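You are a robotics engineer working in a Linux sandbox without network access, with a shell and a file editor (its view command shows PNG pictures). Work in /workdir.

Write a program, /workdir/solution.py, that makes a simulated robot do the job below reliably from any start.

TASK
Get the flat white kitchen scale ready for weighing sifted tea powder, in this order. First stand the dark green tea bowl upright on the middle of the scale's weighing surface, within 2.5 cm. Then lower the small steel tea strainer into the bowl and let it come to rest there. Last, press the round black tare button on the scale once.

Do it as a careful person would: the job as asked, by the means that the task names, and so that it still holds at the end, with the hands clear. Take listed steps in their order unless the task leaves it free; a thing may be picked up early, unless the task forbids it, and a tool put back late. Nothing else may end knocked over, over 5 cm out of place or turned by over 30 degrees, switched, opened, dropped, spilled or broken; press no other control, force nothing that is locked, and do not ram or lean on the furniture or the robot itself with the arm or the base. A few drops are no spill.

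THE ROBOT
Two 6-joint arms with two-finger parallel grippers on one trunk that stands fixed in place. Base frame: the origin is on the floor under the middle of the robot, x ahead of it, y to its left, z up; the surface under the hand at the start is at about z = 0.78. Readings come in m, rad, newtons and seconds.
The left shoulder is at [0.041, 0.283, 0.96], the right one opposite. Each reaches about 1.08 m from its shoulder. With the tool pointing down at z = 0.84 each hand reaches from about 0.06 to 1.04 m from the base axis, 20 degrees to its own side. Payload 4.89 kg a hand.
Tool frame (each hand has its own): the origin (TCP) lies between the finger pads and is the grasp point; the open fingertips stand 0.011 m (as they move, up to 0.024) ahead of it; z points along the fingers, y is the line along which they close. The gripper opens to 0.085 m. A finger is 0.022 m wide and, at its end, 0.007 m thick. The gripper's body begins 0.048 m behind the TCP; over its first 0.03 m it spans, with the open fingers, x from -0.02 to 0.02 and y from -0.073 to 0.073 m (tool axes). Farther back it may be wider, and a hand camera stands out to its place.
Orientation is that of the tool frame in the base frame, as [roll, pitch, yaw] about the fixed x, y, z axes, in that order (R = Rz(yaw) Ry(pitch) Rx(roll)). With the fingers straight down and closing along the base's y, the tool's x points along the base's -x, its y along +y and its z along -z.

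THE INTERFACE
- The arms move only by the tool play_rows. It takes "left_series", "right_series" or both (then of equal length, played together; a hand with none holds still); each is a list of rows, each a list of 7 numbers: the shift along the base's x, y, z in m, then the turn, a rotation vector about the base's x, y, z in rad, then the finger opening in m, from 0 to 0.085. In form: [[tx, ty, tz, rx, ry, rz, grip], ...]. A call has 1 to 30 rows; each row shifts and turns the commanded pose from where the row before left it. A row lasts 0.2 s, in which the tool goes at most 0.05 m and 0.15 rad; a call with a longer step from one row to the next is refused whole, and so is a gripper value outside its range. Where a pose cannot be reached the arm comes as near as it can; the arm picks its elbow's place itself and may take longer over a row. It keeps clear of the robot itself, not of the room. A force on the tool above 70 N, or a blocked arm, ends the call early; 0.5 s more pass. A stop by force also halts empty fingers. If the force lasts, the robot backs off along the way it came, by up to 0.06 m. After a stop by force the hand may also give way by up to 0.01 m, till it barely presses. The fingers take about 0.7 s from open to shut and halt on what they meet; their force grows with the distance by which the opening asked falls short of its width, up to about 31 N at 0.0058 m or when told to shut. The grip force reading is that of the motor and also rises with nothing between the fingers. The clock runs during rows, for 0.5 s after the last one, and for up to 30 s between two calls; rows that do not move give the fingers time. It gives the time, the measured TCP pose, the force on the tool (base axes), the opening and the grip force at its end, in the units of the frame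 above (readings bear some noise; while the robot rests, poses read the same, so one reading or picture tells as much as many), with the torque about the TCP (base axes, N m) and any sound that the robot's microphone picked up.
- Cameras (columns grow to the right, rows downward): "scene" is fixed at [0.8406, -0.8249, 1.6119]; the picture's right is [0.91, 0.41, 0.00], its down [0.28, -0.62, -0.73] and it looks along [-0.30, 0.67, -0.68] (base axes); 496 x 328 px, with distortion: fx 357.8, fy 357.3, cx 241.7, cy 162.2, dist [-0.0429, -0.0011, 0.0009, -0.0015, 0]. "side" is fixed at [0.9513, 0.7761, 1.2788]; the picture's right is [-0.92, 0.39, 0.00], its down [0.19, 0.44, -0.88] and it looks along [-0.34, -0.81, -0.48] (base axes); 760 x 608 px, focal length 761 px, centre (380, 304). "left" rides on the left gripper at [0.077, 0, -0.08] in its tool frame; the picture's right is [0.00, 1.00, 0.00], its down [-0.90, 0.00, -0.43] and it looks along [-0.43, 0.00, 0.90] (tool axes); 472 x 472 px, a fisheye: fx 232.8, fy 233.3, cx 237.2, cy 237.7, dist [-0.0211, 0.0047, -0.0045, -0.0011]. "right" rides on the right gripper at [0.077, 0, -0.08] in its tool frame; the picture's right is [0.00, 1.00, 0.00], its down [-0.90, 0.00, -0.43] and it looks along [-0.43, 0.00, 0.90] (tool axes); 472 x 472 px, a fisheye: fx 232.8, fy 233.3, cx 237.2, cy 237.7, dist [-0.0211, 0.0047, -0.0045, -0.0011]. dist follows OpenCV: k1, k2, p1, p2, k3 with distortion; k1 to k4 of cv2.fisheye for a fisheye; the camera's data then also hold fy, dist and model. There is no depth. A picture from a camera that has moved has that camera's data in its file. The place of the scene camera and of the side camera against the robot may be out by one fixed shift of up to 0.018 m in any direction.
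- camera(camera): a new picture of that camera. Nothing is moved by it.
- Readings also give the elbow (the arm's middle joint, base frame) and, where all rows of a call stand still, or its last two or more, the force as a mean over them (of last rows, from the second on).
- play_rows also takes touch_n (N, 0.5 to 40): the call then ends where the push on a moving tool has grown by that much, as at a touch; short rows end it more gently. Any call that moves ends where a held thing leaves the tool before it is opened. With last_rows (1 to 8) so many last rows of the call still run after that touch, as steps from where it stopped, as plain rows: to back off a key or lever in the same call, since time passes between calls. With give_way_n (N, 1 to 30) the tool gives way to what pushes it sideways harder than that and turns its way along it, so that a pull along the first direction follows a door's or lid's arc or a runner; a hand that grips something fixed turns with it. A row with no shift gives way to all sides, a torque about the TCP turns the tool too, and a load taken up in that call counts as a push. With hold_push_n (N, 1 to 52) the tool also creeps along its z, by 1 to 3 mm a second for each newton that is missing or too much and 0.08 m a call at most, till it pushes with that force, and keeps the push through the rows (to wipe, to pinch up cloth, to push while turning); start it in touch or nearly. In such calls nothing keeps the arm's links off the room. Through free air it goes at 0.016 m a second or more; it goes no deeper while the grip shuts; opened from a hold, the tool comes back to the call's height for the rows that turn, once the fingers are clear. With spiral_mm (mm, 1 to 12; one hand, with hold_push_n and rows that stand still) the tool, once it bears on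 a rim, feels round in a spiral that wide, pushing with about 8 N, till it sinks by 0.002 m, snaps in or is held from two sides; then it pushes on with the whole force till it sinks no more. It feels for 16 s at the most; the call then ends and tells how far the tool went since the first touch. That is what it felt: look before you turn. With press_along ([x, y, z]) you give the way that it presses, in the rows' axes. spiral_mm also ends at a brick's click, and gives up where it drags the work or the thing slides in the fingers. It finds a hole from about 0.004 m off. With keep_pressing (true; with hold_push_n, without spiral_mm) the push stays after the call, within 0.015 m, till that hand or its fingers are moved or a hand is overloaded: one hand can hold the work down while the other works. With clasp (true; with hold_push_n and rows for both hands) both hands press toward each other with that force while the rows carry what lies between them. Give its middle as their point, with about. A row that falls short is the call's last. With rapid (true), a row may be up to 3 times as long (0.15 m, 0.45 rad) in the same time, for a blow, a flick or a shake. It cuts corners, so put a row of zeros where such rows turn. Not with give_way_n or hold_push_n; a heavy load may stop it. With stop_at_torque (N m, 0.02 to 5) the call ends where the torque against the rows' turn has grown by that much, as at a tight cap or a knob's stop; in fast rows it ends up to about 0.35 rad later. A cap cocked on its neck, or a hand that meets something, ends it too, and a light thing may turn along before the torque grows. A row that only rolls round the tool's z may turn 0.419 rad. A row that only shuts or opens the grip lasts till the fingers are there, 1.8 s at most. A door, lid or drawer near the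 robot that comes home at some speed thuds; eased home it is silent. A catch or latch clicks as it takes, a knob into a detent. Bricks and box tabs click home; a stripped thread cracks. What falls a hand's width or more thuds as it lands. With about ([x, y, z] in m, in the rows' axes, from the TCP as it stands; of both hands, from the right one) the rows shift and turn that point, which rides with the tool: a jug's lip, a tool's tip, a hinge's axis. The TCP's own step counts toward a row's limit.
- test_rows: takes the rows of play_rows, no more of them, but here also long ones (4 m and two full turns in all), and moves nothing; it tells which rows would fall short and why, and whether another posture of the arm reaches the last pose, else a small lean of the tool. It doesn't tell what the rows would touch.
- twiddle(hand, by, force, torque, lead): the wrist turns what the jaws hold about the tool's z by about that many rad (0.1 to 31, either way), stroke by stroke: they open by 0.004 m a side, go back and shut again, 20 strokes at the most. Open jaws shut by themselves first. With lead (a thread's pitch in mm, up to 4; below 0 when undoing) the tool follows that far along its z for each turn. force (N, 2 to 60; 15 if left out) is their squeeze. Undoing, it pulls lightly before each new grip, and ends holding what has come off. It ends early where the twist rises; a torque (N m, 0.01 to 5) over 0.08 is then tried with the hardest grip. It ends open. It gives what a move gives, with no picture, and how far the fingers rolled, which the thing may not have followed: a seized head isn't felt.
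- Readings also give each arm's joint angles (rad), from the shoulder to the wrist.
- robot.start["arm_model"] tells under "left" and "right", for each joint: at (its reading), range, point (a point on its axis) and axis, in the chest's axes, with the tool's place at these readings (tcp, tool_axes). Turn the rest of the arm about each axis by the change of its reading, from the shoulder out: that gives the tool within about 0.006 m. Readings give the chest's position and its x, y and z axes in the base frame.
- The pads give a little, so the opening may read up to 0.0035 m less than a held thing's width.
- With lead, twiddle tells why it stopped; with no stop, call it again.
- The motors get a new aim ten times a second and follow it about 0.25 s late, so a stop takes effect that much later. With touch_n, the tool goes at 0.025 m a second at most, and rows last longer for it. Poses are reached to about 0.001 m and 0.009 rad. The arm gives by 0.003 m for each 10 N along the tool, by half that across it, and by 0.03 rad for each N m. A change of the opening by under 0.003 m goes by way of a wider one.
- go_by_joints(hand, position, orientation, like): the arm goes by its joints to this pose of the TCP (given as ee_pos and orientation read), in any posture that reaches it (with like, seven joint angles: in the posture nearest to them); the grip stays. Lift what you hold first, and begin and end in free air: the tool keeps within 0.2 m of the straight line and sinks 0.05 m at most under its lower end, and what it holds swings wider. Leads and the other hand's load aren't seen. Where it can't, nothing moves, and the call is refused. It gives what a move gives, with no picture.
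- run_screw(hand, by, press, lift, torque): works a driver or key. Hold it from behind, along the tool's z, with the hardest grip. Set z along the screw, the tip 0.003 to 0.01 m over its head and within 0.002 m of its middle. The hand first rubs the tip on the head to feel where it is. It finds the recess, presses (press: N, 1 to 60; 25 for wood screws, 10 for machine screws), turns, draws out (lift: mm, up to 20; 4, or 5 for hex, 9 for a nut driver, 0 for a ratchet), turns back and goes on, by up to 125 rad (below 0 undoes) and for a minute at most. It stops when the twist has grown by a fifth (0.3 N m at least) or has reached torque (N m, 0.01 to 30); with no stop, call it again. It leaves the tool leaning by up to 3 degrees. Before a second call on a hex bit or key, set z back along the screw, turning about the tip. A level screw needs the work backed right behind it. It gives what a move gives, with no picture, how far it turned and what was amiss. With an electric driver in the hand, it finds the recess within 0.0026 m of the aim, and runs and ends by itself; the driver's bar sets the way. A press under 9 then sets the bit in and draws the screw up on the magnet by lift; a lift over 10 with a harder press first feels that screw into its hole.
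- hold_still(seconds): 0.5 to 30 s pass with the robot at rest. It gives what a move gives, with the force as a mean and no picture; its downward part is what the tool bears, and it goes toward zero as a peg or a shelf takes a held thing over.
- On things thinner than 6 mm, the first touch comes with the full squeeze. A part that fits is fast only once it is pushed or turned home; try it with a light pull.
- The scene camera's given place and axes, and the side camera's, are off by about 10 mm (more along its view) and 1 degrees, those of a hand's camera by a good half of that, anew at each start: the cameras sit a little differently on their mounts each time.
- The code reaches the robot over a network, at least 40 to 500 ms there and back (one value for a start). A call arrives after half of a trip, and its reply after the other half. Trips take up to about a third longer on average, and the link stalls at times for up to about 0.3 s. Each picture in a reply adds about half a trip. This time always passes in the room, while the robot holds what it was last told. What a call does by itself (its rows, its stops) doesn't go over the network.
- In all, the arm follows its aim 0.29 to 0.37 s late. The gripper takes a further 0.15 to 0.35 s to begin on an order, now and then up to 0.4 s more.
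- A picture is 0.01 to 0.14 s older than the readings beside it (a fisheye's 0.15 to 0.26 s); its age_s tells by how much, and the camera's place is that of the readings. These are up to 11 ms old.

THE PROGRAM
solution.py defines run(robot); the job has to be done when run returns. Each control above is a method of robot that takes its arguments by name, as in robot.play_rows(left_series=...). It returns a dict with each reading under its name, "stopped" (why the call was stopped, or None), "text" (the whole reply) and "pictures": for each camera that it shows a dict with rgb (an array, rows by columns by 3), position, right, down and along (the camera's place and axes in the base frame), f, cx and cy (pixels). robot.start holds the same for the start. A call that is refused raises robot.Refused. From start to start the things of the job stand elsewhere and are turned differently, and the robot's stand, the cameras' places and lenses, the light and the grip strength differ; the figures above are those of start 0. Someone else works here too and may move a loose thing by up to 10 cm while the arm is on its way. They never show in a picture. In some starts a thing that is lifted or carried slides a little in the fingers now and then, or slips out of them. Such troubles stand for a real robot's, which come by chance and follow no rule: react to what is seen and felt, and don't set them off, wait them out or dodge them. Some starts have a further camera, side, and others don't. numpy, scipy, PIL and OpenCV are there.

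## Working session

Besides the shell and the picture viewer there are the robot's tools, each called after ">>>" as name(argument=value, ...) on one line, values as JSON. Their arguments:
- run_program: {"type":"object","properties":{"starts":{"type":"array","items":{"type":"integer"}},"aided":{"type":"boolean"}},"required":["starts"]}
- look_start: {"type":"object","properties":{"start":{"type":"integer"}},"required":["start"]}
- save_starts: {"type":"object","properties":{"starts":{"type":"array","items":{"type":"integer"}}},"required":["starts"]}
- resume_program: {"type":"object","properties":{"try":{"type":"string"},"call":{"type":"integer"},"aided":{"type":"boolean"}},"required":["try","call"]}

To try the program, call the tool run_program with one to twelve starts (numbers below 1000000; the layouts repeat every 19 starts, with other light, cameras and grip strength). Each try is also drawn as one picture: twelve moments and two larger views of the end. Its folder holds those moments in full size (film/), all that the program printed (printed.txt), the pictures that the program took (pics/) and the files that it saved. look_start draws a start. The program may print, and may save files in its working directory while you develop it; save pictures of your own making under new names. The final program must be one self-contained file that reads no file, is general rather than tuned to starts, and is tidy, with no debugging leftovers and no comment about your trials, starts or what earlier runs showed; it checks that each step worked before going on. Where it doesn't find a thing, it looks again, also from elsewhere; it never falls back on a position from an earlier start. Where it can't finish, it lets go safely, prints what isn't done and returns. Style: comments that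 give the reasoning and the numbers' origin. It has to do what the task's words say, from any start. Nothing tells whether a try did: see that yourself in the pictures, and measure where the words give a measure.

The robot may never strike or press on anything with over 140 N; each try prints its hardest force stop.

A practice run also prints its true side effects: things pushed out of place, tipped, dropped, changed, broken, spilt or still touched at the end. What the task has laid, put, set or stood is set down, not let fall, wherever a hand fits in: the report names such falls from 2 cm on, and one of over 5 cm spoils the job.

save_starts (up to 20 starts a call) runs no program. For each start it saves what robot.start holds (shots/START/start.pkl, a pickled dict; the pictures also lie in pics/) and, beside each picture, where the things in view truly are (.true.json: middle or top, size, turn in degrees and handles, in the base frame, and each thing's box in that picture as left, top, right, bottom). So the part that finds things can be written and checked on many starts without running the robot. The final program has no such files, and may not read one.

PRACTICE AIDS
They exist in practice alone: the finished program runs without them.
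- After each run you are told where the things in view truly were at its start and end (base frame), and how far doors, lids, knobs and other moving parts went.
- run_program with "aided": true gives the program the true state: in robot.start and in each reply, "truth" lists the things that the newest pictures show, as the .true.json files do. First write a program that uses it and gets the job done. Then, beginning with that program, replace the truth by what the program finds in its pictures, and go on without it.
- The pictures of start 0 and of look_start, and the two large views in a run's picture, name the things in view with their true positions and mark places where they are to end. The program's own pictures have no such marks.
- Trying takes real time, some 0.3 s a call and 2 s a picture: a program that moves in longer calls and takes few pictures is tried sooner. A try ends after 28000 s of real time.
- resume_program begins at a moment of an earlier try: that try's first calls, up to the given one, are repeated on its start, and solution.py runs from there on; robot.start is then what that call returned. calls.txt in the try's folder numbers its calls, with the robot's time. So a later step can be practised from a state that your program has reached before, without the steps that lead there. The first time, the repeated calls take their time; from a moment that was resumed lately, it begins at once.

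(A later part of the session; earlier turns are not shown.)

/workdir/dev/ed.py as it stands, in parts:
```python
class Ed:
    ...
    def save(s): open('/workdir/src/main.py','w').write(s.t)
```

>>> run_program(starts=[200,201,202,203,204,205,206,207,208,209,210,211])

```text
start 200: the program ran to its end; ended at 119 s after 69 calls; force stops 0; side effects: none; picture: runs/018_start200/film.png
truly, at the start (base frame, m): tea bowl middle [0.888, 0.442, 0.81], turned 1.0 degrees; kitchen scale pan top [0.698, 0.02, 0.798], turned -90.0 degrees; tea strainer middle [0.317, -0.124, 0.804], turned 170.0 degrees; kitchen scale tare button middle [0.594, -0.035, 0.799], slid to -0.0 (shut 0.0, open 0.002); plastic cup middle [0.632, 0.329, 0.926], turned -90.0 degrees; plastic cup middle [0.632, 0.329, 0.921], turned -90.0 degrees; plastic cup middle [0.632, 0.329, 0.916], turned -90.0 degrees; plastic cup middle [0.632, 0.329, 0.911], turned -90.0 degrees; plastic cup middle [0.632, 0.329, 0.906], turned -90.0 degrees; plastic cup middle [0.632, 0.329, 0.901], turned -90.0 degrees; plastic cup middle [0.632, 0.329, 0.896], turned -90.0 degrees; plastic cup middle [0.632, 0.329, 0.891], turned -90.0 degrees; plastic cup middle [0.632, 0.329, 0.886], turned -90.0 degrees; plastic cup middle [0.632, 0.329, 0.881], turned -90.0 degrees; plastic cup middle [0.632, 0.329, 0.876], turned -90.0 degrees; plastic cup middle [0.632, 0.329, 0.872], turned -90.0 degrees
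truly, at the end (base frame, m): tea bowl middle [0.697, 0.022, 0.828], turned -1.0 degrees; kitchen scale pan top [0.698, 0.02, 0.798], turned -90.0 degrees; tea strainer middle [0.7, -0.022, 0.855], turned 88.0 degrees; kitchen scale tare button middle [0.594, -0.035, 0.799], slid to -0.0 (shut 0.0, open 0.002); plastic cup middle [0.632, 0.329, 0.926], turned -90.0 degrees; plastic cup middle [0.632, 0.329, 0.921], turned -90.0 degrees; plastic cup middle [0.632, 0.329, 0.916], turned -90.0 degrees; plastic cup middle [0.632, 0.329, 0.911], turned -90.0 degrees; plastic cup middle [0.632, 0.329, 0.906], turned -90.0 degrees; plastic cup middle [0.632, 0.329, 0.901], turned -90.0 degrees; plastic cup middle [0.632, 0.329, 0.896], turned -90.0 degrees; plastic cup middle [0.632, 0.329, 0.891], turned -90.0 degrees; plastic cup middle [0.632, 0.329, 0.886], turned -90.0 degrees; plastic cup middle [0.632, 0.329, 0.881], turned -90.0 degrees; plastic cup middle [0.632, 0.329, 0.876], turned -90.0 degrees; plastic cup middle [0.632, 0.329, 0.872], turned -90.0 degrees
truly, parts that move: kitchen scale tare button slides from 0 (shut) to 2 (open) mm: -0 at the start, -0 to -0 on the way, -0 at the end
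Done: the bowl stands 0 mm from the middle of the scale, the strainer rests in it, and tare is pressed.

start 201: the program ran to its end; ended at 127 s after 69 calls; force stops 0; side effects: none; picture: runs/018_start201/film.png
truly, at the start (base frame, m): tea bowl middle [0.865, 0.402, 0.81], turned 90.0 degrees; kitchen scale pan top [0.698, -0.03, 0.798], turned -90.0 degrees; tea strainer middle [0.297, -0.356, 0.803], turned -2.0 degrees; kitchen scale tare button middle [0.594, -0.085, 0.799], slid to -0.0 (shut 0.0, open 0.002); plastic cup middle [0.632, 0.279, 0.926], turned -90.0 degrees; plastic cup middle [0.632, 0.279, 0.921], turned -90.0 degrees; plastic cup middle [0.632, 0.279, 0.916], turned -90.0 degrees; plastic cup middle [0.632, 0.279, 0.911], turned -90.0 degrees; plastic cup middle [0.632, 0.279, 0.906], turned -90.0 degrees; plastic cup middle [0.632, 0.279, 0.901], turned -90.0 degrees; plastic cup middle [0.632, 0.279, 0.896], turned -90.0 degrees; plastic cup middle [0.632, 0.279, 0.891], turned -90.0 degrees; plastic cup middle [0.632, 0.279, 0.886], turned -90.0 degrees; plastic cup middle [0.632, 0.279, 0.881], turned -90.0 degrees; plastic cup middle [0.632, 0.279, 0.876], turned -90.0 degrees; plastic cup middle [0.632, 0.279, 0.872], turned -90.0 degrees
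truly, at the end (base frame, m): tea bowl middle [0.699, -0.03, 0.828], turned 89.0 degrees; kitchen scale pan top [0.698, -0.03, 0.798], turned -90.0 degrees; tea strainer middle [0.705, -0.074, 0.856], turned 91.0 degrees; kitchen scale tare button middle [0.594, -0.085, 0.799], slid to -0.0 (shut 0.0, open 0.002); plastic cup middle [0.632, 0.279, 0.926], turned -90.0 degrees; plastic cup middle [0.632, 0.279, 0.921], turned -90.0 degrees; plastic cup middle [0.632, 0.279, 0.916], turned -90.0 degrees; plastic cup middle [0.632, 0.279, 0.911], turned -90.0 degrees; plastic cup middle [0.632, 0.279, 0.906], turned -90.0 degrees; plastic cup middle [0.632, 0.279, 0.901], turned -90.0 degrees; plastic cup middle [0.632, 0.279, 0.896], turned -90.0 degrees; plastic cup middle [0.632, 0.279, 0.891], turned -90.0 degrees; plastic cup middle [0.632, 0.279, 0.886], turned -90.0 degrees; plastic cup middle [0.632, 0.279, 0.881], turned -90.0 degrees; plastic cup middle [0.632, 0.279, 0.876], turned -90.0 degrees; plastic cup middle [0.632, 0.279, 0.872], turned -90.0 degrees
truly, parts that move: kitchen scale tare button slides from 0 (shut) to 2 (open) mm: -0 at the start, -0 to -0 on the way, -0 at the end
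Done: the bowl stands 3 mm from the middle of the scale, the strainer rests in it, and tare is pressed.

start 202: the program ran to its end; ended at 103 s after 65 calls; force stops 0; side effects: none; picture: runs/018_start202/film.png
truly, at the start (base frame, m): tea bowl middle [0.868, 0.341, 0.81], turned -153.0 degrees; kitchen scale pan top [0.698, -0.03, 0.798], turned -90.0 degrees; tea strainer middle [0.308, -0.195, 0.804], turned -177.0 degrees; kitchen scale tare button middle [0.594, -0.085, 0.799], slid to -0.0 (shut 0.0, open 0.002); plastic cup middle [0.632, 0.279, 0.926], turned -90.0 degrees; plastic cup middle [0.632, 0.279, 0.921], turned -90.0 degrees; plastic cup middle [0.632, 0.279, 0.916], turned -90.0 degrees; plastic cup middle [0.632, 0.279, 0.911], turned -90.0 degrees; plastic cup middle [0.632, 0.279, 0.906], turned -90.0 degrees; plastic cup middle [0.632, 0.279, 0.901], turned -90.0 degrees; plastic cup middle [0.632, 0.279, 0.896], turned -90.0 degrees; plastic cup middle [0.632, 0.279, 0.891], turned -90.0 degrees; plastic cup middle [0.632, 0.279, 0.886], turned -90.0 degrees; plastic cup middle [0.632, 0.279, 0.881], turned -90.0 degrees; plastic cup middle [0.632, 0.279, 0.876], turned -90.0 degrees; plastic cup middle [0.632, 0.279, 0.872], turned -90.0 degrees
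truly, at the end (base frame, m): tea bowl middle [0.7, -0.032, 0.828], turned -169.0 degrees; kitchen scale pan top [0.698, -0.03, 0.798], turned -90.0 degrees; tea strainer middle [0.703, -0.077, 0.855], turned 90.0 degrees; kitchen scale tare button middle [0.594, -0.085, 0.799], slid to -0.0 (shut 0.0, open 0.002); plastic cup middle [0.632, 0.279, 0.926], turned -90.0 degrees; plastic cup middle [0.632, 0.279, 0.921], turned -90.0 degrees; plastic cup middle [0.632, 0.279, 0.916], turned -90.0 degrees; plastic cup middle [0.632, 0.279, 0.911], turned -90.0 degrees; plastic cup middle [0.632, 0.279, 0.906], turned -90.0 degrees; plastic cup middle [0.632, 0.279, 0.901], turned -90.0 degrees; plastic cup middle [0.632, 0.279, 0.896], turned -90.0 degrees; plastic cup middle [0.632, 0.279, 0.891], turned -90.0 degrees; plastic cup middle [0.632, 0.279, 0.886], turned -90.0 degrees; plastic cup middle [0.632, 0.279, 0.881], turned -90.0 degrees; plastic cup middle [0.632, 0.279, 0.876], turned -90.0 degrees; plastic cup middle [0.632, 0.279, 0.872], turned -90.0 degrees
truly, parts that move: kitchen scale tare button slides from 0 (shut) to 2 (open) mm: -0 at the start, -0 to -0 on the way, -0 at the end
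Done: the bowl stands 2 mm from the middle of the scale, the strainer rests in it, and tare is pressed.

start 203: the program ran to its end; ended at 129 s after 77 calls; force stops 0; side effects: none; picture: runs/018_start203/film.png
truly, at the start (base frame, m): tea bowl middle [0.876, 0.269, 0.81], turned 79.0 degrees; kitchen scale pan top [0.698, -0.08, 0.798], turned -90.0 degrees; tea strainer middle [0.291, -0.449, 0.804], turned -111.0 degrees; kitchen scale tare button middle [0.594, -0.135, 0.799], slid to -0.0 (shut 0.0, open 0.002); plastic cup middle [0.632, 0.229, 0.926], turned -90.0 degrees; plastic cup middle [0.632, 0.229, 0.921], turned -90.0 degrees; plastic cup middle [0.632, 0.229, 0.916], turned -90.0 degrees; plastic cup middle [0.632, 0.229, 0.911], turned -90.0 degrees; plastic cup middle [0.632, 0.229, 0.906], turned -90.0 degrees; plastic cup middle [0.632, 0.229, 0.901], turned -90.0 degrees; plastic cup middle [0.632, 0.229, 0.896], turned -90.0 degrees; plastic cup middle [0.632, 0.229, 0.891], turned -90.0 degrees; plastic cup middle [0.632, 0.229, 0.886], turned -90.0 degrees; plastic cup middle [0.632, 0.229, 0.881], turned -90.0 degrees; plastic cup middle [0.632, 0.229, 0.876], turned -90.0 degrees; plastic cup middle [0.632, 0.229, 0.872], turned -90.0 degrees
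truly, at the end (base frame, m): tea bowl middle [0.7, -0.084, 0.828], turned 76.0 degrees; kitchen scale pan top [0.698, -0.08, 0.798], turned -90.0 degrees; tea strainer middle [0.7, -0.131, 0.856], turned 92.0 degrees; kitchen scale tare button middle [0.594, -0.135, 0.799], slid to -0.0 (shut 0.0, open 0.002); plastic cup middle [0.632, 0.229, 0.926], turned -90.0 degrees; plastic cup middle [0.632, 0.229, 0.921], turned -90.0 degrees; plastic cup middle [0.632, 0.229, 0.916], turned -90.0 degrees; plastic cup middle [0.632, 0.229, 0.911], turned -90.0 degrees; plastic cup middle [0.632, 0.229, 0.906], turned -90.0 degrees; plastic cup middle [0.632, 0.229, 0.901], turned -90.0 degrees; plastic cup middle [0.632, 0.229, 0.896], turned -90.0 degrees; plastic cup middle [0.632, 0.229, 0.891], turned -90.0 degrees; plastic cup middle [0.632, 0.229, 0.886], turned -90.0 degrees; plastic cup middle [0.632, 0.229, 0.881], turned -90.0 degrees; plastic cup middle [0.632, 0.229, 0.876], turned -90.0 degrees; plastic cup middle [0.632, 0.229, 0.872], turned -90.0 degrees
truly, parts that move: kitchen scale tare button slides from 0 (shut) to 2 (open) mm: -0 at the start, -0 to -0 on the way, -0 at the end
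Trying the strainer again: it is no longer where it was.
Done: the bowl stands 4 mm from the middle of the scale, the strainer rests in it, and tare is pressed.

start 204: the program ran to its end; ended at 148 s after 86 calls; force stops 0; side effects: none; picture: runs/018_start204/film.png
truly, at the start (base frame, m): tea bowl middle [0.831, 0.238, 0.81], turned -22.0 degrees; kitchen scale pan top [0.698, -0.13, 0.798], turned -90.0 degrees; tea strainer middle [0.423, -0.227, 0.804], turned -176.0 degrees; kitchen scale tare button middle [0.594, -0.185, 0.799], slid to -0.0 (shut 0.0, open 0.002); plastic cup middle [0.632, 0.179, 0.926], turned -90.0 degrees; plastic cup middle [0.632, 0.179, 0.921], turned -90.0 degrees; plastic cup middle [0.632, 0.179, 0.916], turned -90.0 degrees; plastic cup middle [0.632, 0.179, 0.911], turned -90.0 degrees; plastic cup middle [0.632, 0.179, 0.906], turned -90.0 degrees; plastic cup middle [0.632, 0.179, 0.901], turned -90.0 degrees; plastic cup middle [0.632, 0.179, 0.896], turned -90.0 degrees; plastic cup middle [0.632, 0.179, 0.891], turned -90.0 degrees; plastic cup middle [0.632, 0.179, 0.886], turned -90.0 degrees; plastic cup middle [0.632, 0.179, 0.881], turned -90.0 degrees; plastic cup middle [0.632, 0.179, 0.876], turned -90.0 degrees; plastic cup middle [0.632, 0.179, 0.872], turned -90.0 degrees
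truly, at the end (base frame, m): tea bowl middle [0.697, -0.132, 0.828], turned 58.0 degrees; kitchen scale pan top [0.698, -0.13, 0.798], turned -90.0 degrees; tea strainer middle [0.702, -0.179, 0.856], turned 89.0 degrees; kitchen scale tare button middle [0.594, -0.185, 0.799], slid to -0.0 (shut 0.0, open 0.002); plastic cup middle [0.632, 0.179, 0.926], turned -90.0 degrees; plastic cup middle [0.632, 0.179, 0.921], turned -90.0 degrees; plastic cup middle [0.632, 0.179, 0.916], turned -90.0 degrees; plastic cup middle [0.632, 0.179, 0.911], turned -90.0 degrees; plastic cup middle [0.632, 0.179, 0.906], turned -90.0 degrees; plastic cup middle [0.632, 0.179, 0.901], turned -90.0 degrees; plastic cup middle [0.632, 0.179, 0.896], turned -90.0 degrees; plastic cup middle [0.632, 0.179, 0.891], turned -90.0 degrees; plastic cup middle [0.632, 0.179, 0.886], turned -90.0 degrees; plastic cup middle [0.632, 0.179, 0.881], turned -90.0 degrees; plastic cup middle [0.632, 0.179, 0.876], turned -90.0 degrees; plastic cup middle [0.632, 0.179, 0.872], turned -90.0 degrees
truly, parts that move: kitchen scale tare button slides from 0 (shut) to 2 (open) mm: -0 at the start, -0 to -0 on the way, -0 at the end
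Trying the strainer again: it has slid in the fingers.
While the right hand backed off, it slipped out of the fingers.
Done: the bowl stands 2 mm from the middle of the scale, the strainer rests in it, and tare is pressed.

start 205: the program ran to its end; ended at 106 s after 65 calls; force stops 0; side effects: none; picture: runs/018_start205/film.png
truly, at the start (base frame, m): tea bowl middle [0.911, 0.324, 0.81], turned -96.0 degrees; kitchen scale pan top [0.748, -0.03, 0.798], turned -90.0 degrees; tea strainer middle [0.372, -0.418, 0.804], turned -145.0 degrees; kitchen scale tare button middle [0.644, -0.085, 0.799], slid to -0.0 (shut 0.0, open 0.002); plastic cup middle [0.682, 0.279, 0.926], turned -90.0 degrees; plastic cup middle [0.682, 0.279, 0.921], turned -90.0 degrees; plastic cup middle [0.682, 0.279, 0.916], turned -90.0 degrees; plastic cup middle [0.682, 0.279, 0.911], turned -90.0 degrees; plastic cup middle [0.682, 0.279, 0.906], turned -90.0 degrees; plastic cup middle [0.682, 0.279, 0.901], turned -90.0 degrees; plastic cup middle [0.682, 0.279, 0.896], turned -90.0 degrees; plastic cup middle [0.682, 0.279, 0.891], turned -90.0 degrees; plastic cup middle [0.682, 0.279, 0.886], turned -90.0 degrees; plastic cup middle [0.682, 0.279, 0.881], turned -90.0 degrees; plastic cup middle [0.682, 0.279, 0.876], turned -90.0 degrees; plastic cup middle [0.682, 0.279, 0.872], turned -90.0 degrees
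truly, at the end (base frame, m): tea bowl middle [0.75, -0.028, 0.828], turned -97.0 degrees; kitchen scale pan top [0.748, -0.03, 0.798], turned -90.0 degrees; tea strainer middle [0.746, -0.074, 0.856], turned 91.0 degrees; kitchen scale tare button middle [0.644, -0.085, 0.799], slid to -0.0 (shut 0.0, open 0.002); plastic cup middle [0.682, 0.279, 0.926], turned -90.0 degrees; plastic cup middle [0.682, 0.279, 0.921], turned -90.0 degrees; plastic cup middle [0.682, 0.279, 0.916], turned -90.0 degrees; plastic cup middle [0.682, 0.279, 0.911], turned -90.0 degrees; plastic cup middle [0.682, 0.279, 0.906], turned -90.0 degrees; plastic cup middle [0.682, 0.279, 0.901], turned -90.0 degrees; plastic cup middle [0.682, 0.279, 0.896], turned -90.0 degrees; plastic cup middle [0.682, 0.279, 0.891], turned -90.0 degrees; plastic cup middle [0.682, 0.279, 0.886], turned -90.0 degrees; plastic cup middle [0.682, 0.279, 0.881], turned -90.0 degrees; plastic cup middle [0.682, 0.279, 0.876], turned -90.0 degrees; plastic cup middle [0.682, 0.279, 0.872], turned -90.0 degrees
truly, parts that move: kitchen scale tare button slides from 0 (shut) to 2 (open) mm: -0 at the start, -0 to -0 on the way, -0 at the end
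Done: the bowl stands 2 mm from the middle of the scale, the strainer rests in it, and tare is pressed.

start 206: the program ran to its end; ended at 114 s after 69 calls; force stops 0; side effects: none; picture: runs/018_start206/film.png
truly, at the start (base frame, m): tea bowl middle [0.851, 0.302, 0.81], turned -67.0 degrees; kitchen scale pan top [0.698, -0.08, 0.798], turned -90.0 degrees; tea strainer middle [0.422, -0.362, 0.804], turned 44.0 degrees; kitchen scale tare button middle [0.594, -0.135, 0.799], slid to -0.0 (shut 0.0, open 0.002); plastic cup middle [0.632, 0.229, 0.926], turned -90.0 degrees; plastic cup middle [0.632, 0.229, 0.921], turned -90.0 degrees; plastic cup middle [0.632, 0.229, 0.916], turned -90.0 degrees; plastic cup middle [0.632, 0.229, 0.911], turned -90.0 degrees; plastic cup middle [0.632, 0.229, 0.906], turned -90.0 degrees; plastic cup middle [0.632, 0.229, 0.901], turned -90.0 degrees; plastic cup middle [0.632, 0.229, 0.896], turned -90.0 degrees; plastic cup middle [0.632, 0.229, 0.891], turned -90.0 degrees; plastic cup middle [0.632, 0.229, 0.886], turned -90.0 degrees; plastic cup middle [0.632, 0.229, 0.881], turned -90.0 degrees; plastic cup middle [0.632, 0.229, 0.876], turned -90.0 degrees; plastic cup middle [0.632, 0.229, 0.872], turned -90.0 degrees
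truly, at the end (base frame, m): tea bowl middle [0.7, -0.082, 0.828], turned -81.0 degrees; kitchen scale pan top [0.698, -0.08, 0.798], turned -90.0 degrees; tea strainer middle [0.698, -0.129, 0.856], turned 90.0 degrees; kitchen scale tare button middle [0.594, -0.135, 0.799], slid to -0.0 (shut 0.0, open 0.002); plastic cup middle [0.632, 0.229, 0.926], turned -90.0 degrees; plastic cup middle [0.632, 0.229, 0.921], turned -90.0 degrees; plastic cup middle [0.632, 0.229, 0.916], turned -90.0 degrees; plastic cup middle [0.632, 0.229, 0.911], turned -90.0 degrees; plastic cup middle [0.632, 0.229, 0.906], turned -90.0 degrees; plastic cup middle [0.632, 0.229, 0.901], turned -90.0 degrees; plastic cup middle [0.632, 0.229, 0.896], turned -90.0 degrees; plastic cup middle [0.632, 0.229, 0.891], turned -90.0 degrees; plastic cup middle [0.632, 0.229, 0.886], turned -90.0 degrees; plastic cup middle [0.632, 0.229, 0.881], turned -90.0 degrees; plastic cup middle [0.632, 0.229, 0.876], turned -90.0 degrees; plastic cup middle [0.632, 0.229, 0.872], turned -90.0 degrees
truly, parts that move: kitchen scale tare button slides from 0 (shut) to 2 (open) mm: -0 at the start, -0 to -0 on the way, -0 at the end
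Done: the bowl stands 3 mm from the middle of the scale, the strainer rests in it, and tare is pressed.

start 207: the program ran to its end; ended at 120 s after 82 calls; force stops 0; side effects: none; picture: runs/018_start207/film.png
truly, at the start (base frame, m): tea bowl middle [0.901, 0.372, 0.81], turned 178.0 degrees; kitchen scale pan top [0.698, -0.03, 0.798], turned -90.0 degrees; tea strainer middle [0.319, -0.361, 0.804], turned 169.0 degrees; kitchen scale tare button middle [0.594, -0.085, 0.799], slid to -0.0 (shut 0.0, open 0.002); plastic glove middle [0.659, -0.282, 0.782], its own corners [[0.552, -0.222, 0.78], [0.54, -0.365, 0.78], [0.676, -0.405, 0.796], [0.764, -0.217, 0.79]], 100% lying open; kitchen scale middle [0.68, -0.03, 0.789], turned -90.0 degrees; plastic glove middle [0.666, -0.29, 0.78], its own corners [[0.538, -0.24, 0.78], [0.554, -0.385, 0.78], [0.698, -0.42, 0.781], [0.812, -0.246, 0.78]], 100% lying open
truly, at the end (base frame, m): tea bowl middle [0.702, -0.035, 0.828], turned 173.0 degrees; kitchen scale pan top [0.698, -0.03, 0.798], turned -90.0 degrees; tea strainer middle [0.702, -0.078, 0.855], turned 89.0 degrees; kitchen scale tare button middle [0.594, -0.085, 0.799], slid to -0.0 (shut 0.0, open 0.002); plastic cup middle [0.632, 0.279, 0.926], turned -90.0 degrees; plastic cup middle [0.632, 0.279, 0.921], turned -90.0 degrees; plastic cup middle [0.632, 0.279, 0.916], turned -90.0 degrees; plastic cup middle [0.632, 0.279, 0.911], turned -90.0 degrees; plastic cup middle [0.632, 0.279, 0.906], turned -90.0 degrees; plastic cup middle [0.632, 0.279, 0.901], turned -90.0 degrees; plastic cup middle [0.632, 0.279, 0.896], turned -90.0 degrees; plastic cup middle [0.632, 0.279, 0.891], turned -90.0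 degrees; plastic cup middle [0.632, 0.279, 0.886], turned -90.0 degrees; plastic cup middle [0.632, 0.279, 0.881], turned -90.0 degrees; plastic cup middle [0.632, 0.279, 0.876], turned -90.0 degrees; plastic cup middle [0.632, 0.279, 0.872], turned -90.0 degrees
truly, parts that move: kitchen scale tare button slides from 0 (shut) to 2 (open) mm: -0 at the start, -0 to -0 on the way, -0 at the end
Trying the strainer again: it is no longer where it was.
Done: the bowl stands 5 mm from the middle of the scale, the strainer rests in it, and tare is pressed.

start 208: the program ran to its end; ended at 111 s after 67 calls; force stops 0; side effects: none; picture: runs/018_start208/film.png
truly, at the start (base frame, m): tea bowl middle [0.841, 0.378, 0.81], turned 41.0 degrees; kitchen scale pan top [0.698, 0.02, 0.798], turned -90.0 degrees; tea strainer middle [0.315, -0.309, 0.804], turned 29.0 degrees; kitchen scale tare button middle [0.594, -0.035, 0.799], slid to -0.0 (shut 0.0, open 0.002); plastic cup middle [0.632, 0.329, 0.926], turned -90.0 degrees; plastic cup middle [0.632, 0.329, 0.921], turned -90.0 degrees; plastic cup middle [0.632, 0.329, 0.916], turned -90.0 degrees; plastic cup middle [0.632, 0.329, 0.911], turned -90.0 degrees; plastic cup middle [0.632, 0.329, 0.906], turned -90.0 degrees; plastic cup middle [0.632, 0.329, 0.901], turned -90.0 degrees; plastic cup middle [0.632, 0.329, 0.896], turned -90.0 degrees; plastic cup middle [0.632, 0.329, 0.891], turned -90.0 degrees; plastic cup middle [0.632, 0.329, 0.886], turned -90.0 degrees; plastic cup middle [0.632, 0.329, 0.881], turned -90.0 degrees; plastic cup middle [0.632, 0.329, 0.876], turned -90.0 degrees; plastic cup middle [0.632, 0.329, 0.872], turned -90.0 degrees
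truly, at the end (base frame, m): tea bowl middle [0.697, 0.019, 0.828], turned 28.0 degrees; kitchen scale pan top [0.698, 0.02, 0.798], turned -90.0 degrees; tea strainer middle [0.699, -0.024, 0.855], turned 91.0 degrees; kitchen scale tare button middle [0.594, -0.035, 0.799], slid to -0.0 (shut 0.0, open 0.002); plastic cup middle [0.632, 0.329, 0.926], turned -90.0 degrees; plastic cup middle [0.632, 0.329, 0.921], turned -90.0 degrees; plastic cup middle [0.632, 0.329, 0.916], turned -90.0 degrees; plastic cup middle [0.632, 0.329, 0.911], turned -90.0 degrees; plastic cup middle [0.632, 0.329, 0.906], turned -90.0 degrees; plastic cup middle [0.632, 0.329, 0.901], turned -90.0 degrees; plastic cup middle [0.632, 0.329, 0.896], turned -90.0 degrees; plastic cup middle [0.632, 0.329, 0.891], turned -90.0 degrees; plastic cup middle [0.632, 0.329, 0.886], turned -90.0 degrees; plastic cup middle [0.632, 0.329, 0.881], turned -90.0 degrees; plastic cup middle [0.632, 0.329, 0.876], turned -90.0 degrees; plastic cup middle [0.632, 0.329, 0.872], turned -90.0 degrees
truly, parts that move: kitchen scale tare button slides from 0 (shut) to 2 (open) mm: -0 at the start, -0 to -0 on the way, -0 at the end
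Done: the bowl stands 2 mm from the middle of the scale, the strainer rests in it, and tare is pressed.

start 209: the program ran to its end; ended at 125 s after 74 calls; force stops 0; side effects: none; picture: runs/018_start209/film.png
truly, at the start (base frame, m): tea bowl middle [0.857, 0.331, 0.81], turned -13.0 degrees; kitchen scale pan top [0.698, -0.08, 0.798], turned -90.0 degrees; tea strainer middle [0.287, -0.505, 0.804], turned 75.0 degrees; kitchen scale tare button middle [0.594, -0.135, 0.799], slid to -0.0 (shut 0.0, open 0.002); plastic cup middle [0.632, 0.229, 0.926], turned -90.0 degrees; plastic cup middle [0.632, 0.229, 0.921], turned -90.0 degrees; plastic cup middle [0.632, 0.229, 0.916], turned -90.0 degrees; plastic cup middle [0.632, 0.229, 0.911], turned -90.0 degrees; plastic cup middle [0.632, 0.229, 0.906], turned -90.0 degrees; plastic glove middle [0.659, -0.332, 0.782], its own corners [[0.552, -0.272, 0.78], [0.54, -0.415, 0.78], [0.676, -0.455, 0.796], [0.764, -0.267, 0.79]], 100% lying open; plastic cup middle [0.632, 0.229, 0.901], turned -90.0 degrees; plastic glove middle [0.666, -0.341, 0.78], its own corners [[0.538, -0.29, 0.78], [0.554, -0.435, 0.78], [0.698, -0.47, 0.781], [0.812, -0.296, 0.78]], 100% lying open; plastic cup middle [0.632, 0.229, 0.896], turned -90.0 degrees; plastic cup middle [0.632, 0.229, 0.891], turned -90.0 degrees; plastic cup middle [0.632, 0.229, 0.886], turned -90.0 degrees; plastic cup middle [0.632, 0.229, 0.881], turned -90.0 degrees
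truly, at the end (base frame, m): tea bowl middle [0.702, -0.08, 0.828], turned -63.0 degrees; kitchen scale pan top [0.698, -0.08, 0.798], turned -90.0 degrees; tea strainer middle [0.706, -0.13, 0.857], turned 88.0 degrees; kitchen scale tare button middle [0.594, -0.135, 0.799], slid to -0.0 (shut 0.0, open 0.002); plastic cup middle [0.632, 0.229, 0.926], turned -90.0 degrees; plastic cup middle [0.632, 0.229, 0.921], turned -90.0 degrees; plastic cup middle [0.632, 0.229, 0.916], turned -90.0 degrees; plastic cup middle [0.632, 0.229, 0.911], turned -90.0 degrees; plastic cup middle [0.632, 0.229, 0.906], turned -90.0 degrees; plastic cup middle [0.632, 0.229, 0.901], turned -90.0 degrees; plastic cup middle [0.632, 0.229, 0.896], turned -90.0 degrees; plastic cup middle [0.632, 0.229, 0.891], turned -90.0 degrees; plastic cup middle [0.632, 0.229, 0.886], turned -90.0 degrees; plastic cup middle [0.632, 0.229, 0.881], turned -90.0 degrees; plastic cup middle [0.632, 0.229, 0.876], turned -90.0 degrees; plastic cup middle [0.632, 0.229, 0.872], turned -90.0 degrees
truly, parts that move: kitchen scale tare button slides from 0 (shut) to 2 (open) mm: -0 at the start, -0 to -0 on the way, -0 at the end
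Trying the bowl again: it is no longer where it was.
Done: the bowl stands 4 mm from the middle of the scale, the strainer rests in it, and tare is pressed.

start 210: the program ran to its end; ended at 149 s after 69 calls; force stops 0; side effects: none; picture: runs/018_start210/film.png
truly, at the start (base frame, m): tea bowl middle [0.9, 0.389, 0.81], turned 102.0 degrees; kitchen scale pan top [0.748, -0.03, 0.798], turned -90.0 degrees; tea strainer middle [0.49, -0.37, 0.804], turned -145.0 degrees; kitchen scale tare button middle [0.644, -0.085, 0.799], slid to -0.0 (shut 0.0, open 0.002); plastic cup middle [0.682, 0.279, 0.926], turned -90.0 degrees; plastic cup middle [0.682, 0.279, 0.921], turned -90.0 degrees; plastic cup middle [0.682, 0.279, 0.916], turned -90.0 degrees; plastic cup middle [0.682, 0.279, 0.911], turned -90.0 degrees; plastic cup middle [0.682, 0.279, 0.906], turned -90.0 degrees; plastic cup middle [0.682, 0.279, 0.901], turned -90.0 degrees; plastic cup middle [0.682, 0.279, 0.896], turned -90.0 degrees; plastic cup middle [0.682, 0.279, 0.891], turned -90.0 degrees; plastic cup middle [0.682, 0.279, 0.886], turned -90.0 degrees; plastic cup middle [0.682, 0.279, 0.881], turned -90.0 degrees; plastic cup middle [0.682, 0.279, 0.876], turned -90.0 degrees; plastic cup middle [0.682, 0.279, 0.872], turned -90.0 degrees
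truly, at the end (base frame, m): tea bowl middle [0.75, -0.031, 0.828], turned 83.0 degrees; kitchen scale pan top [0.748, -0.03, 0.798], turned -90.0 degrees; tea strainer middle [0.754, -0.076, 0.856], turned 91.0 degrees; kitchen scale tare button middle [0.644, -0.085, 0.799], slid to -0.0 (shut 0.0, open 0.002); plastic cup middle [0.682, 0.279, 0.926], turned -90.0 degrees; plastic cup middle [0.682, 0.279, 0.921], turned -90.0 degrees; plastic cup middle [0.682, 0.279, 0.916], turned -90.0 degrees; plastic cup middle [0.682, 0.279, 0.911], turned -90.0 degrees; plastic cup middle [0.682, 0.279, 0.906], turned -90.0 degrees; plastic cup middle [0.682, 0.279, 0.901], turned -90.0 degrees; plastic cup middle [0.682, 0.279, 0.896], turned -90.0 degrees; plastic cup middle [0.682, 0.279, 0.891], turned -90.0 degrees; plastic cup middle [0.682, 0.279, 0.886], turned -90.0 degrees; plastic cup middle [0.682, 0.279, 0.881], turned -90.0 degrees; plastic cup middle [0.682, 0.279, 0.876], turned -90.0 degrees; plastic cup middle [0.682, 0.279, 0.872], turned -90.0 degrees
truly, parts that move: kitchen scale tare button slides from 0 (shut) to 2 (open) mm: -0 at the start, -0 to -0 on the way, -0 at the end
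Done: the bowl stands 3 mm from the middle of the scale, the strainer rests in it, and tare is pressed.

start 211: the program ran to its end; ended at 116 s after 67 calls; force stops 0; side effects: none; picture: runs/018_start211/film.png
truly, at the start (base frame, m): tea bowl middle [0.926, 0.455, 0.81], turned -178.0 degrees; kitchen scale pan top [0.748, 0.02, 0.798], turned -90.0 degrees; tea strainer middle [0.378, -0.185, 0.804], turned 102.0 degrees; kitchen scale tare button middle [0.644, -0.035, 0.799], slid to -0.0 (shut 0.0, open 0.002); plastic cup middle [0.682, 0.329, 0.926], turned -90.0 degrees; plastic cup middle [0.682, 0.329, 0.921], turned -90.0 degrees; plastic cup middle [0.682, 0.329, 0.916], turned -90.0 degrees; plastic cup middle [0.682, 0.329, 0.911], turned -90.0 degrees; plastic cup middle [0.682, 0.329, 0.906], turned -90.0 degrees; plastic cup middle [0.682, 0.329, 0.901], turned -90.0 degrees; plastic cup middle [0.682, 0.329, 0.896], turned -90.0 degrees; plastic cup middle [0.682, 0.329, 0.891], turned -90.0 degrees; plastic cup middle [0.682, 0.329, 0.886], turned -90.0 degrees; plastic cup middle [0.682, 0.329, 0.881], turned -90.0 degrees; plastic cup middle [0.682, 0.329, 0.876], turned -90.0 degrees; plastic cup middle [0.682, 0.329, 0.872], turned -90.0 degrees
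truly, at the end (base frame, m): tea bowl middle [0.751, 0.021, 0.828], turned -173.0 degrees; kitchen scale pan top [0.748, 0.02, 0.798], turned -90.0 degrees; tea strainer middle [0.748, -0.019, 0.854], turned 90.0 degrees; kitchen scale tare button middle [0.644, -0.035, 0.799], slid to -0.0 (shut 0.0, open 0.002); plastic cup middle [0.682, 0.329, 0.926], turned -90.0 degrees; plastic cup middle [0.682, 0.329, 0.921], turned -90.0 degrees; plastic cup middle [0.682, 0.329, 0.916], turned -90.0 degrees; plastic cup middle [0.682, 0.329, 0.911], turned -90.0 degrees; plastic cup middle [0.682, 0.329, 0.906], turned -90.0 degrees; plastic cup middle [0.682, 0.329, 0.901], turned -90.0 degrees; plastic cup middle [0.682, 0.329, 0.896], turned -90.0 degrees; plastic cup middle [0.682, 0.329, 0.891], turned -90.0 degrees; plastic cup middle [0.682, 0.329, 0.886], turned -90.0 degrees; plastic cup middle [0.682, 0.329, 0.881], turned -90.0 degrees; plastic cup middle [0.682, 0.329, 0.876], turned -90.0 degrees; plastic cup middle [0.682, 0.329, 0.872], turned -90.0 degrees
truly, parts that move: kitchen scale tare button slides from 0 (shut) to 2 (open) mm: -0 at the start, -0 to -0 on the way, -0 at the end
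Done: the bowl stands 2 mm from the middle of the scale, the strainer rests in it, and tare is pressed.
```

View /workdir/runs/018_start204/film.png

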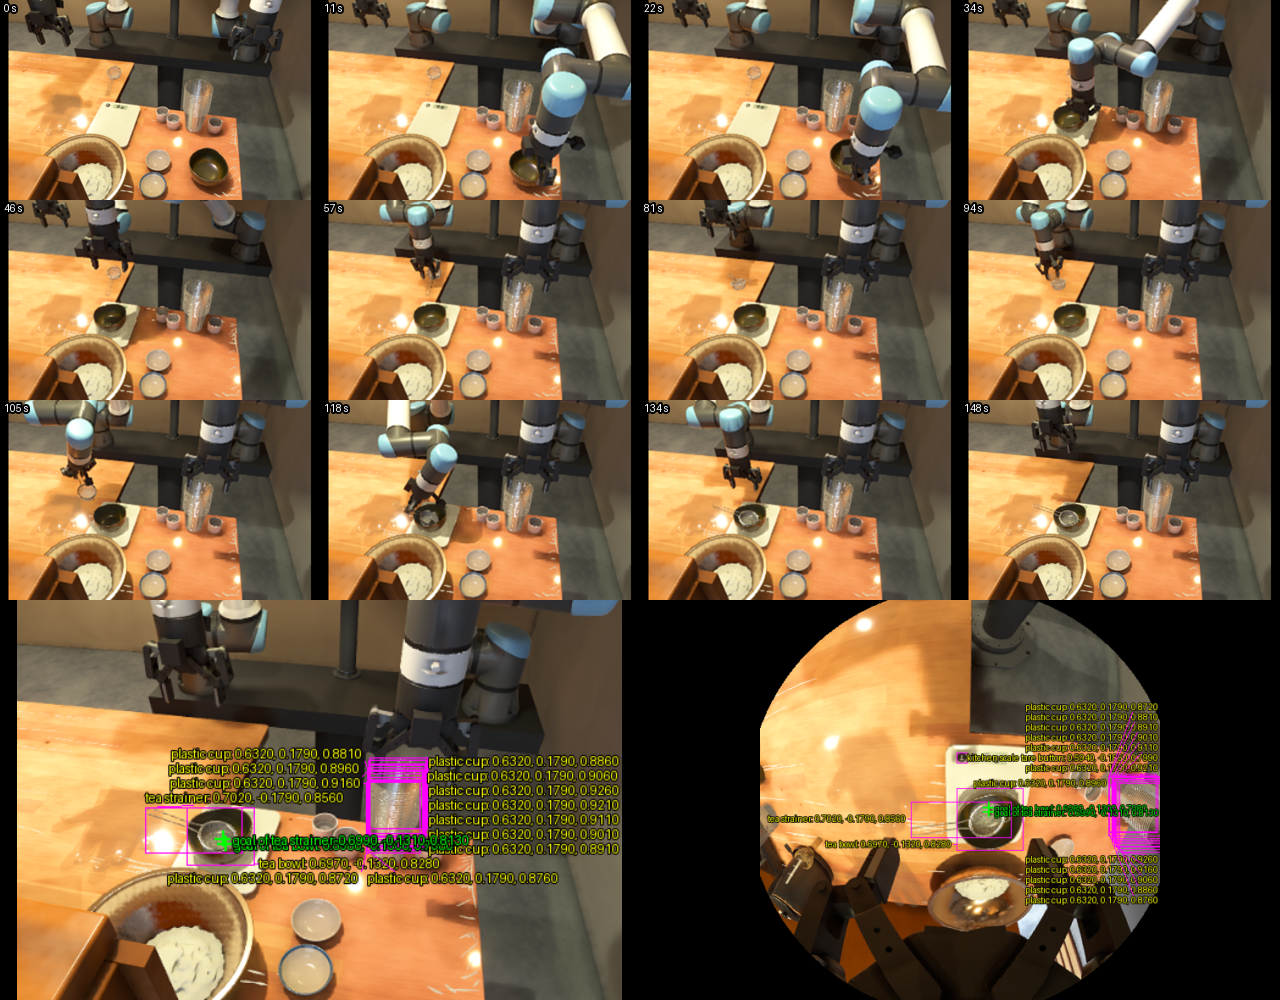

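```bash
cd /workdir && cat runs/018_start204/calls.txt | cut -c1-170 | sed -n 25,70p; ls runs/018_start204/pics | tr '\n' ' '
```

```text
25 42.5 s play_rows
26 44.3 s play_rows
27 46.0 s play_rows
28 46.2 s camera
29 49.3 s play_rows
30 49.5 s camera
31 51.9 s play_rows
32 52.1 s camera
33 52.8 s test_rows
34 54.8 s play_rows
35 55.0 s camera
36 57.3 s play_rows
37 57.5 s camera
38 61.6 s play_rows
39 63.6 s play_rows
40 65.4 s play_rows
41 65.6 s camera
42 66.6 s test_rows
43 71.4 s play_rows
44 71.6 s camera
45 72.3 s camera
46 74.0 s play_rows
47 75.4 s play_rows
48 81.0 s play_rows
49 81.2 s camera
50 81.9 s test_rows
51 87.5 s play_rows
52 87.7 s camera
53 89.9 s play_rows
54 90.1 s camera
55 94.5 s play_rows
56 96.4 s play_rows
57 98.2 s play_rows
58 98.4 s camera
59 99.6 s test_rows
60 100.8 s play_rows
61 101.0 s camera
62 101.5 s camera
63 105.2 s play_rows
64 105.5 s camera
65 108.7 s play_rows
66 108.9 s camera
67 110.9 s hold_still
68 116.4 s play_rows
69 117.6 s hold_still
70 118.8 s play_rows
000_left.json 000_left.png 000_right.json 000_right.png 000_scene.json 000_scene.png 000_side.json 000_side.png 002_right.json 002_right.png 005_left.json 005_left.png 009_left.json 009_left.png 011_left.json 011_left.png 014_left.json 014_left.png 017_left.json 017_left.png 021_left.json 021_left.png 036_left.json 036_left.png 038_left.json 038_left.png 041_right.json 041_right.png 044_right.json 044_right.png 047_right.json 047_right.png 052_right.json 052_right.png 056_left.json 056_left.png 057_right.json 057_right.png 062_right.json 062_right.png 066_right.json 066_right.png 068_right.json 068_right.png 073_right.json 073_right.png 077_left.json 077_left.png 078_right.json 078_right.png 081_right.json 081_right.png 083_right.json 083_right.png 097_right.json 097_right.png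 100_right.json 100_right.png 106_right.json 106_right.png 108_right.json 108_right.png 
```

```bash
cd /workdir && cat > dev/ends.py <<'EOF'
import sys, glob, json, numpy as np
from PIL import Image, ImageDraw
runs = sorted(glob.glob(f'runs/{sys.argv[1]}_start*'))
W = Image.new('RGB', (4*400, ((len(runs)+3)//4)*260))
for i, r in enumerate(runs):
    p = sorted(glob.glob(r+'/pics/*_right.png'))
    for j, f in enumerate(p[-3:-1]):
        im = Image.open(f).crop((205, 150, 355, 345)).resize((200, 260), Image.LANCZOS)
        ImageDraw.Draw(im).text((2, 2), r.split('start')[1] + (' before', ' after')[j], fill=(0, 255, 255))
        W.paste(im, ((i % 4)*400 + j*200, (i//4)*260))
W.save('dev/ends.png')
EOF
python3 dev/ends.py 018
python3 - <<'EOF'
from PIL import Image
r='/workdir/runs/018_start204/pics/'
W=Image.new('RGB',(472*3,472))
for i,n in enumerate(['052','057','062']):
    W.paste(Image.open(r+n+'_right.png'),(472*i,0))
W.save('/workdir/dev/slip204.png')
EOF
```

```text
(no output)
```

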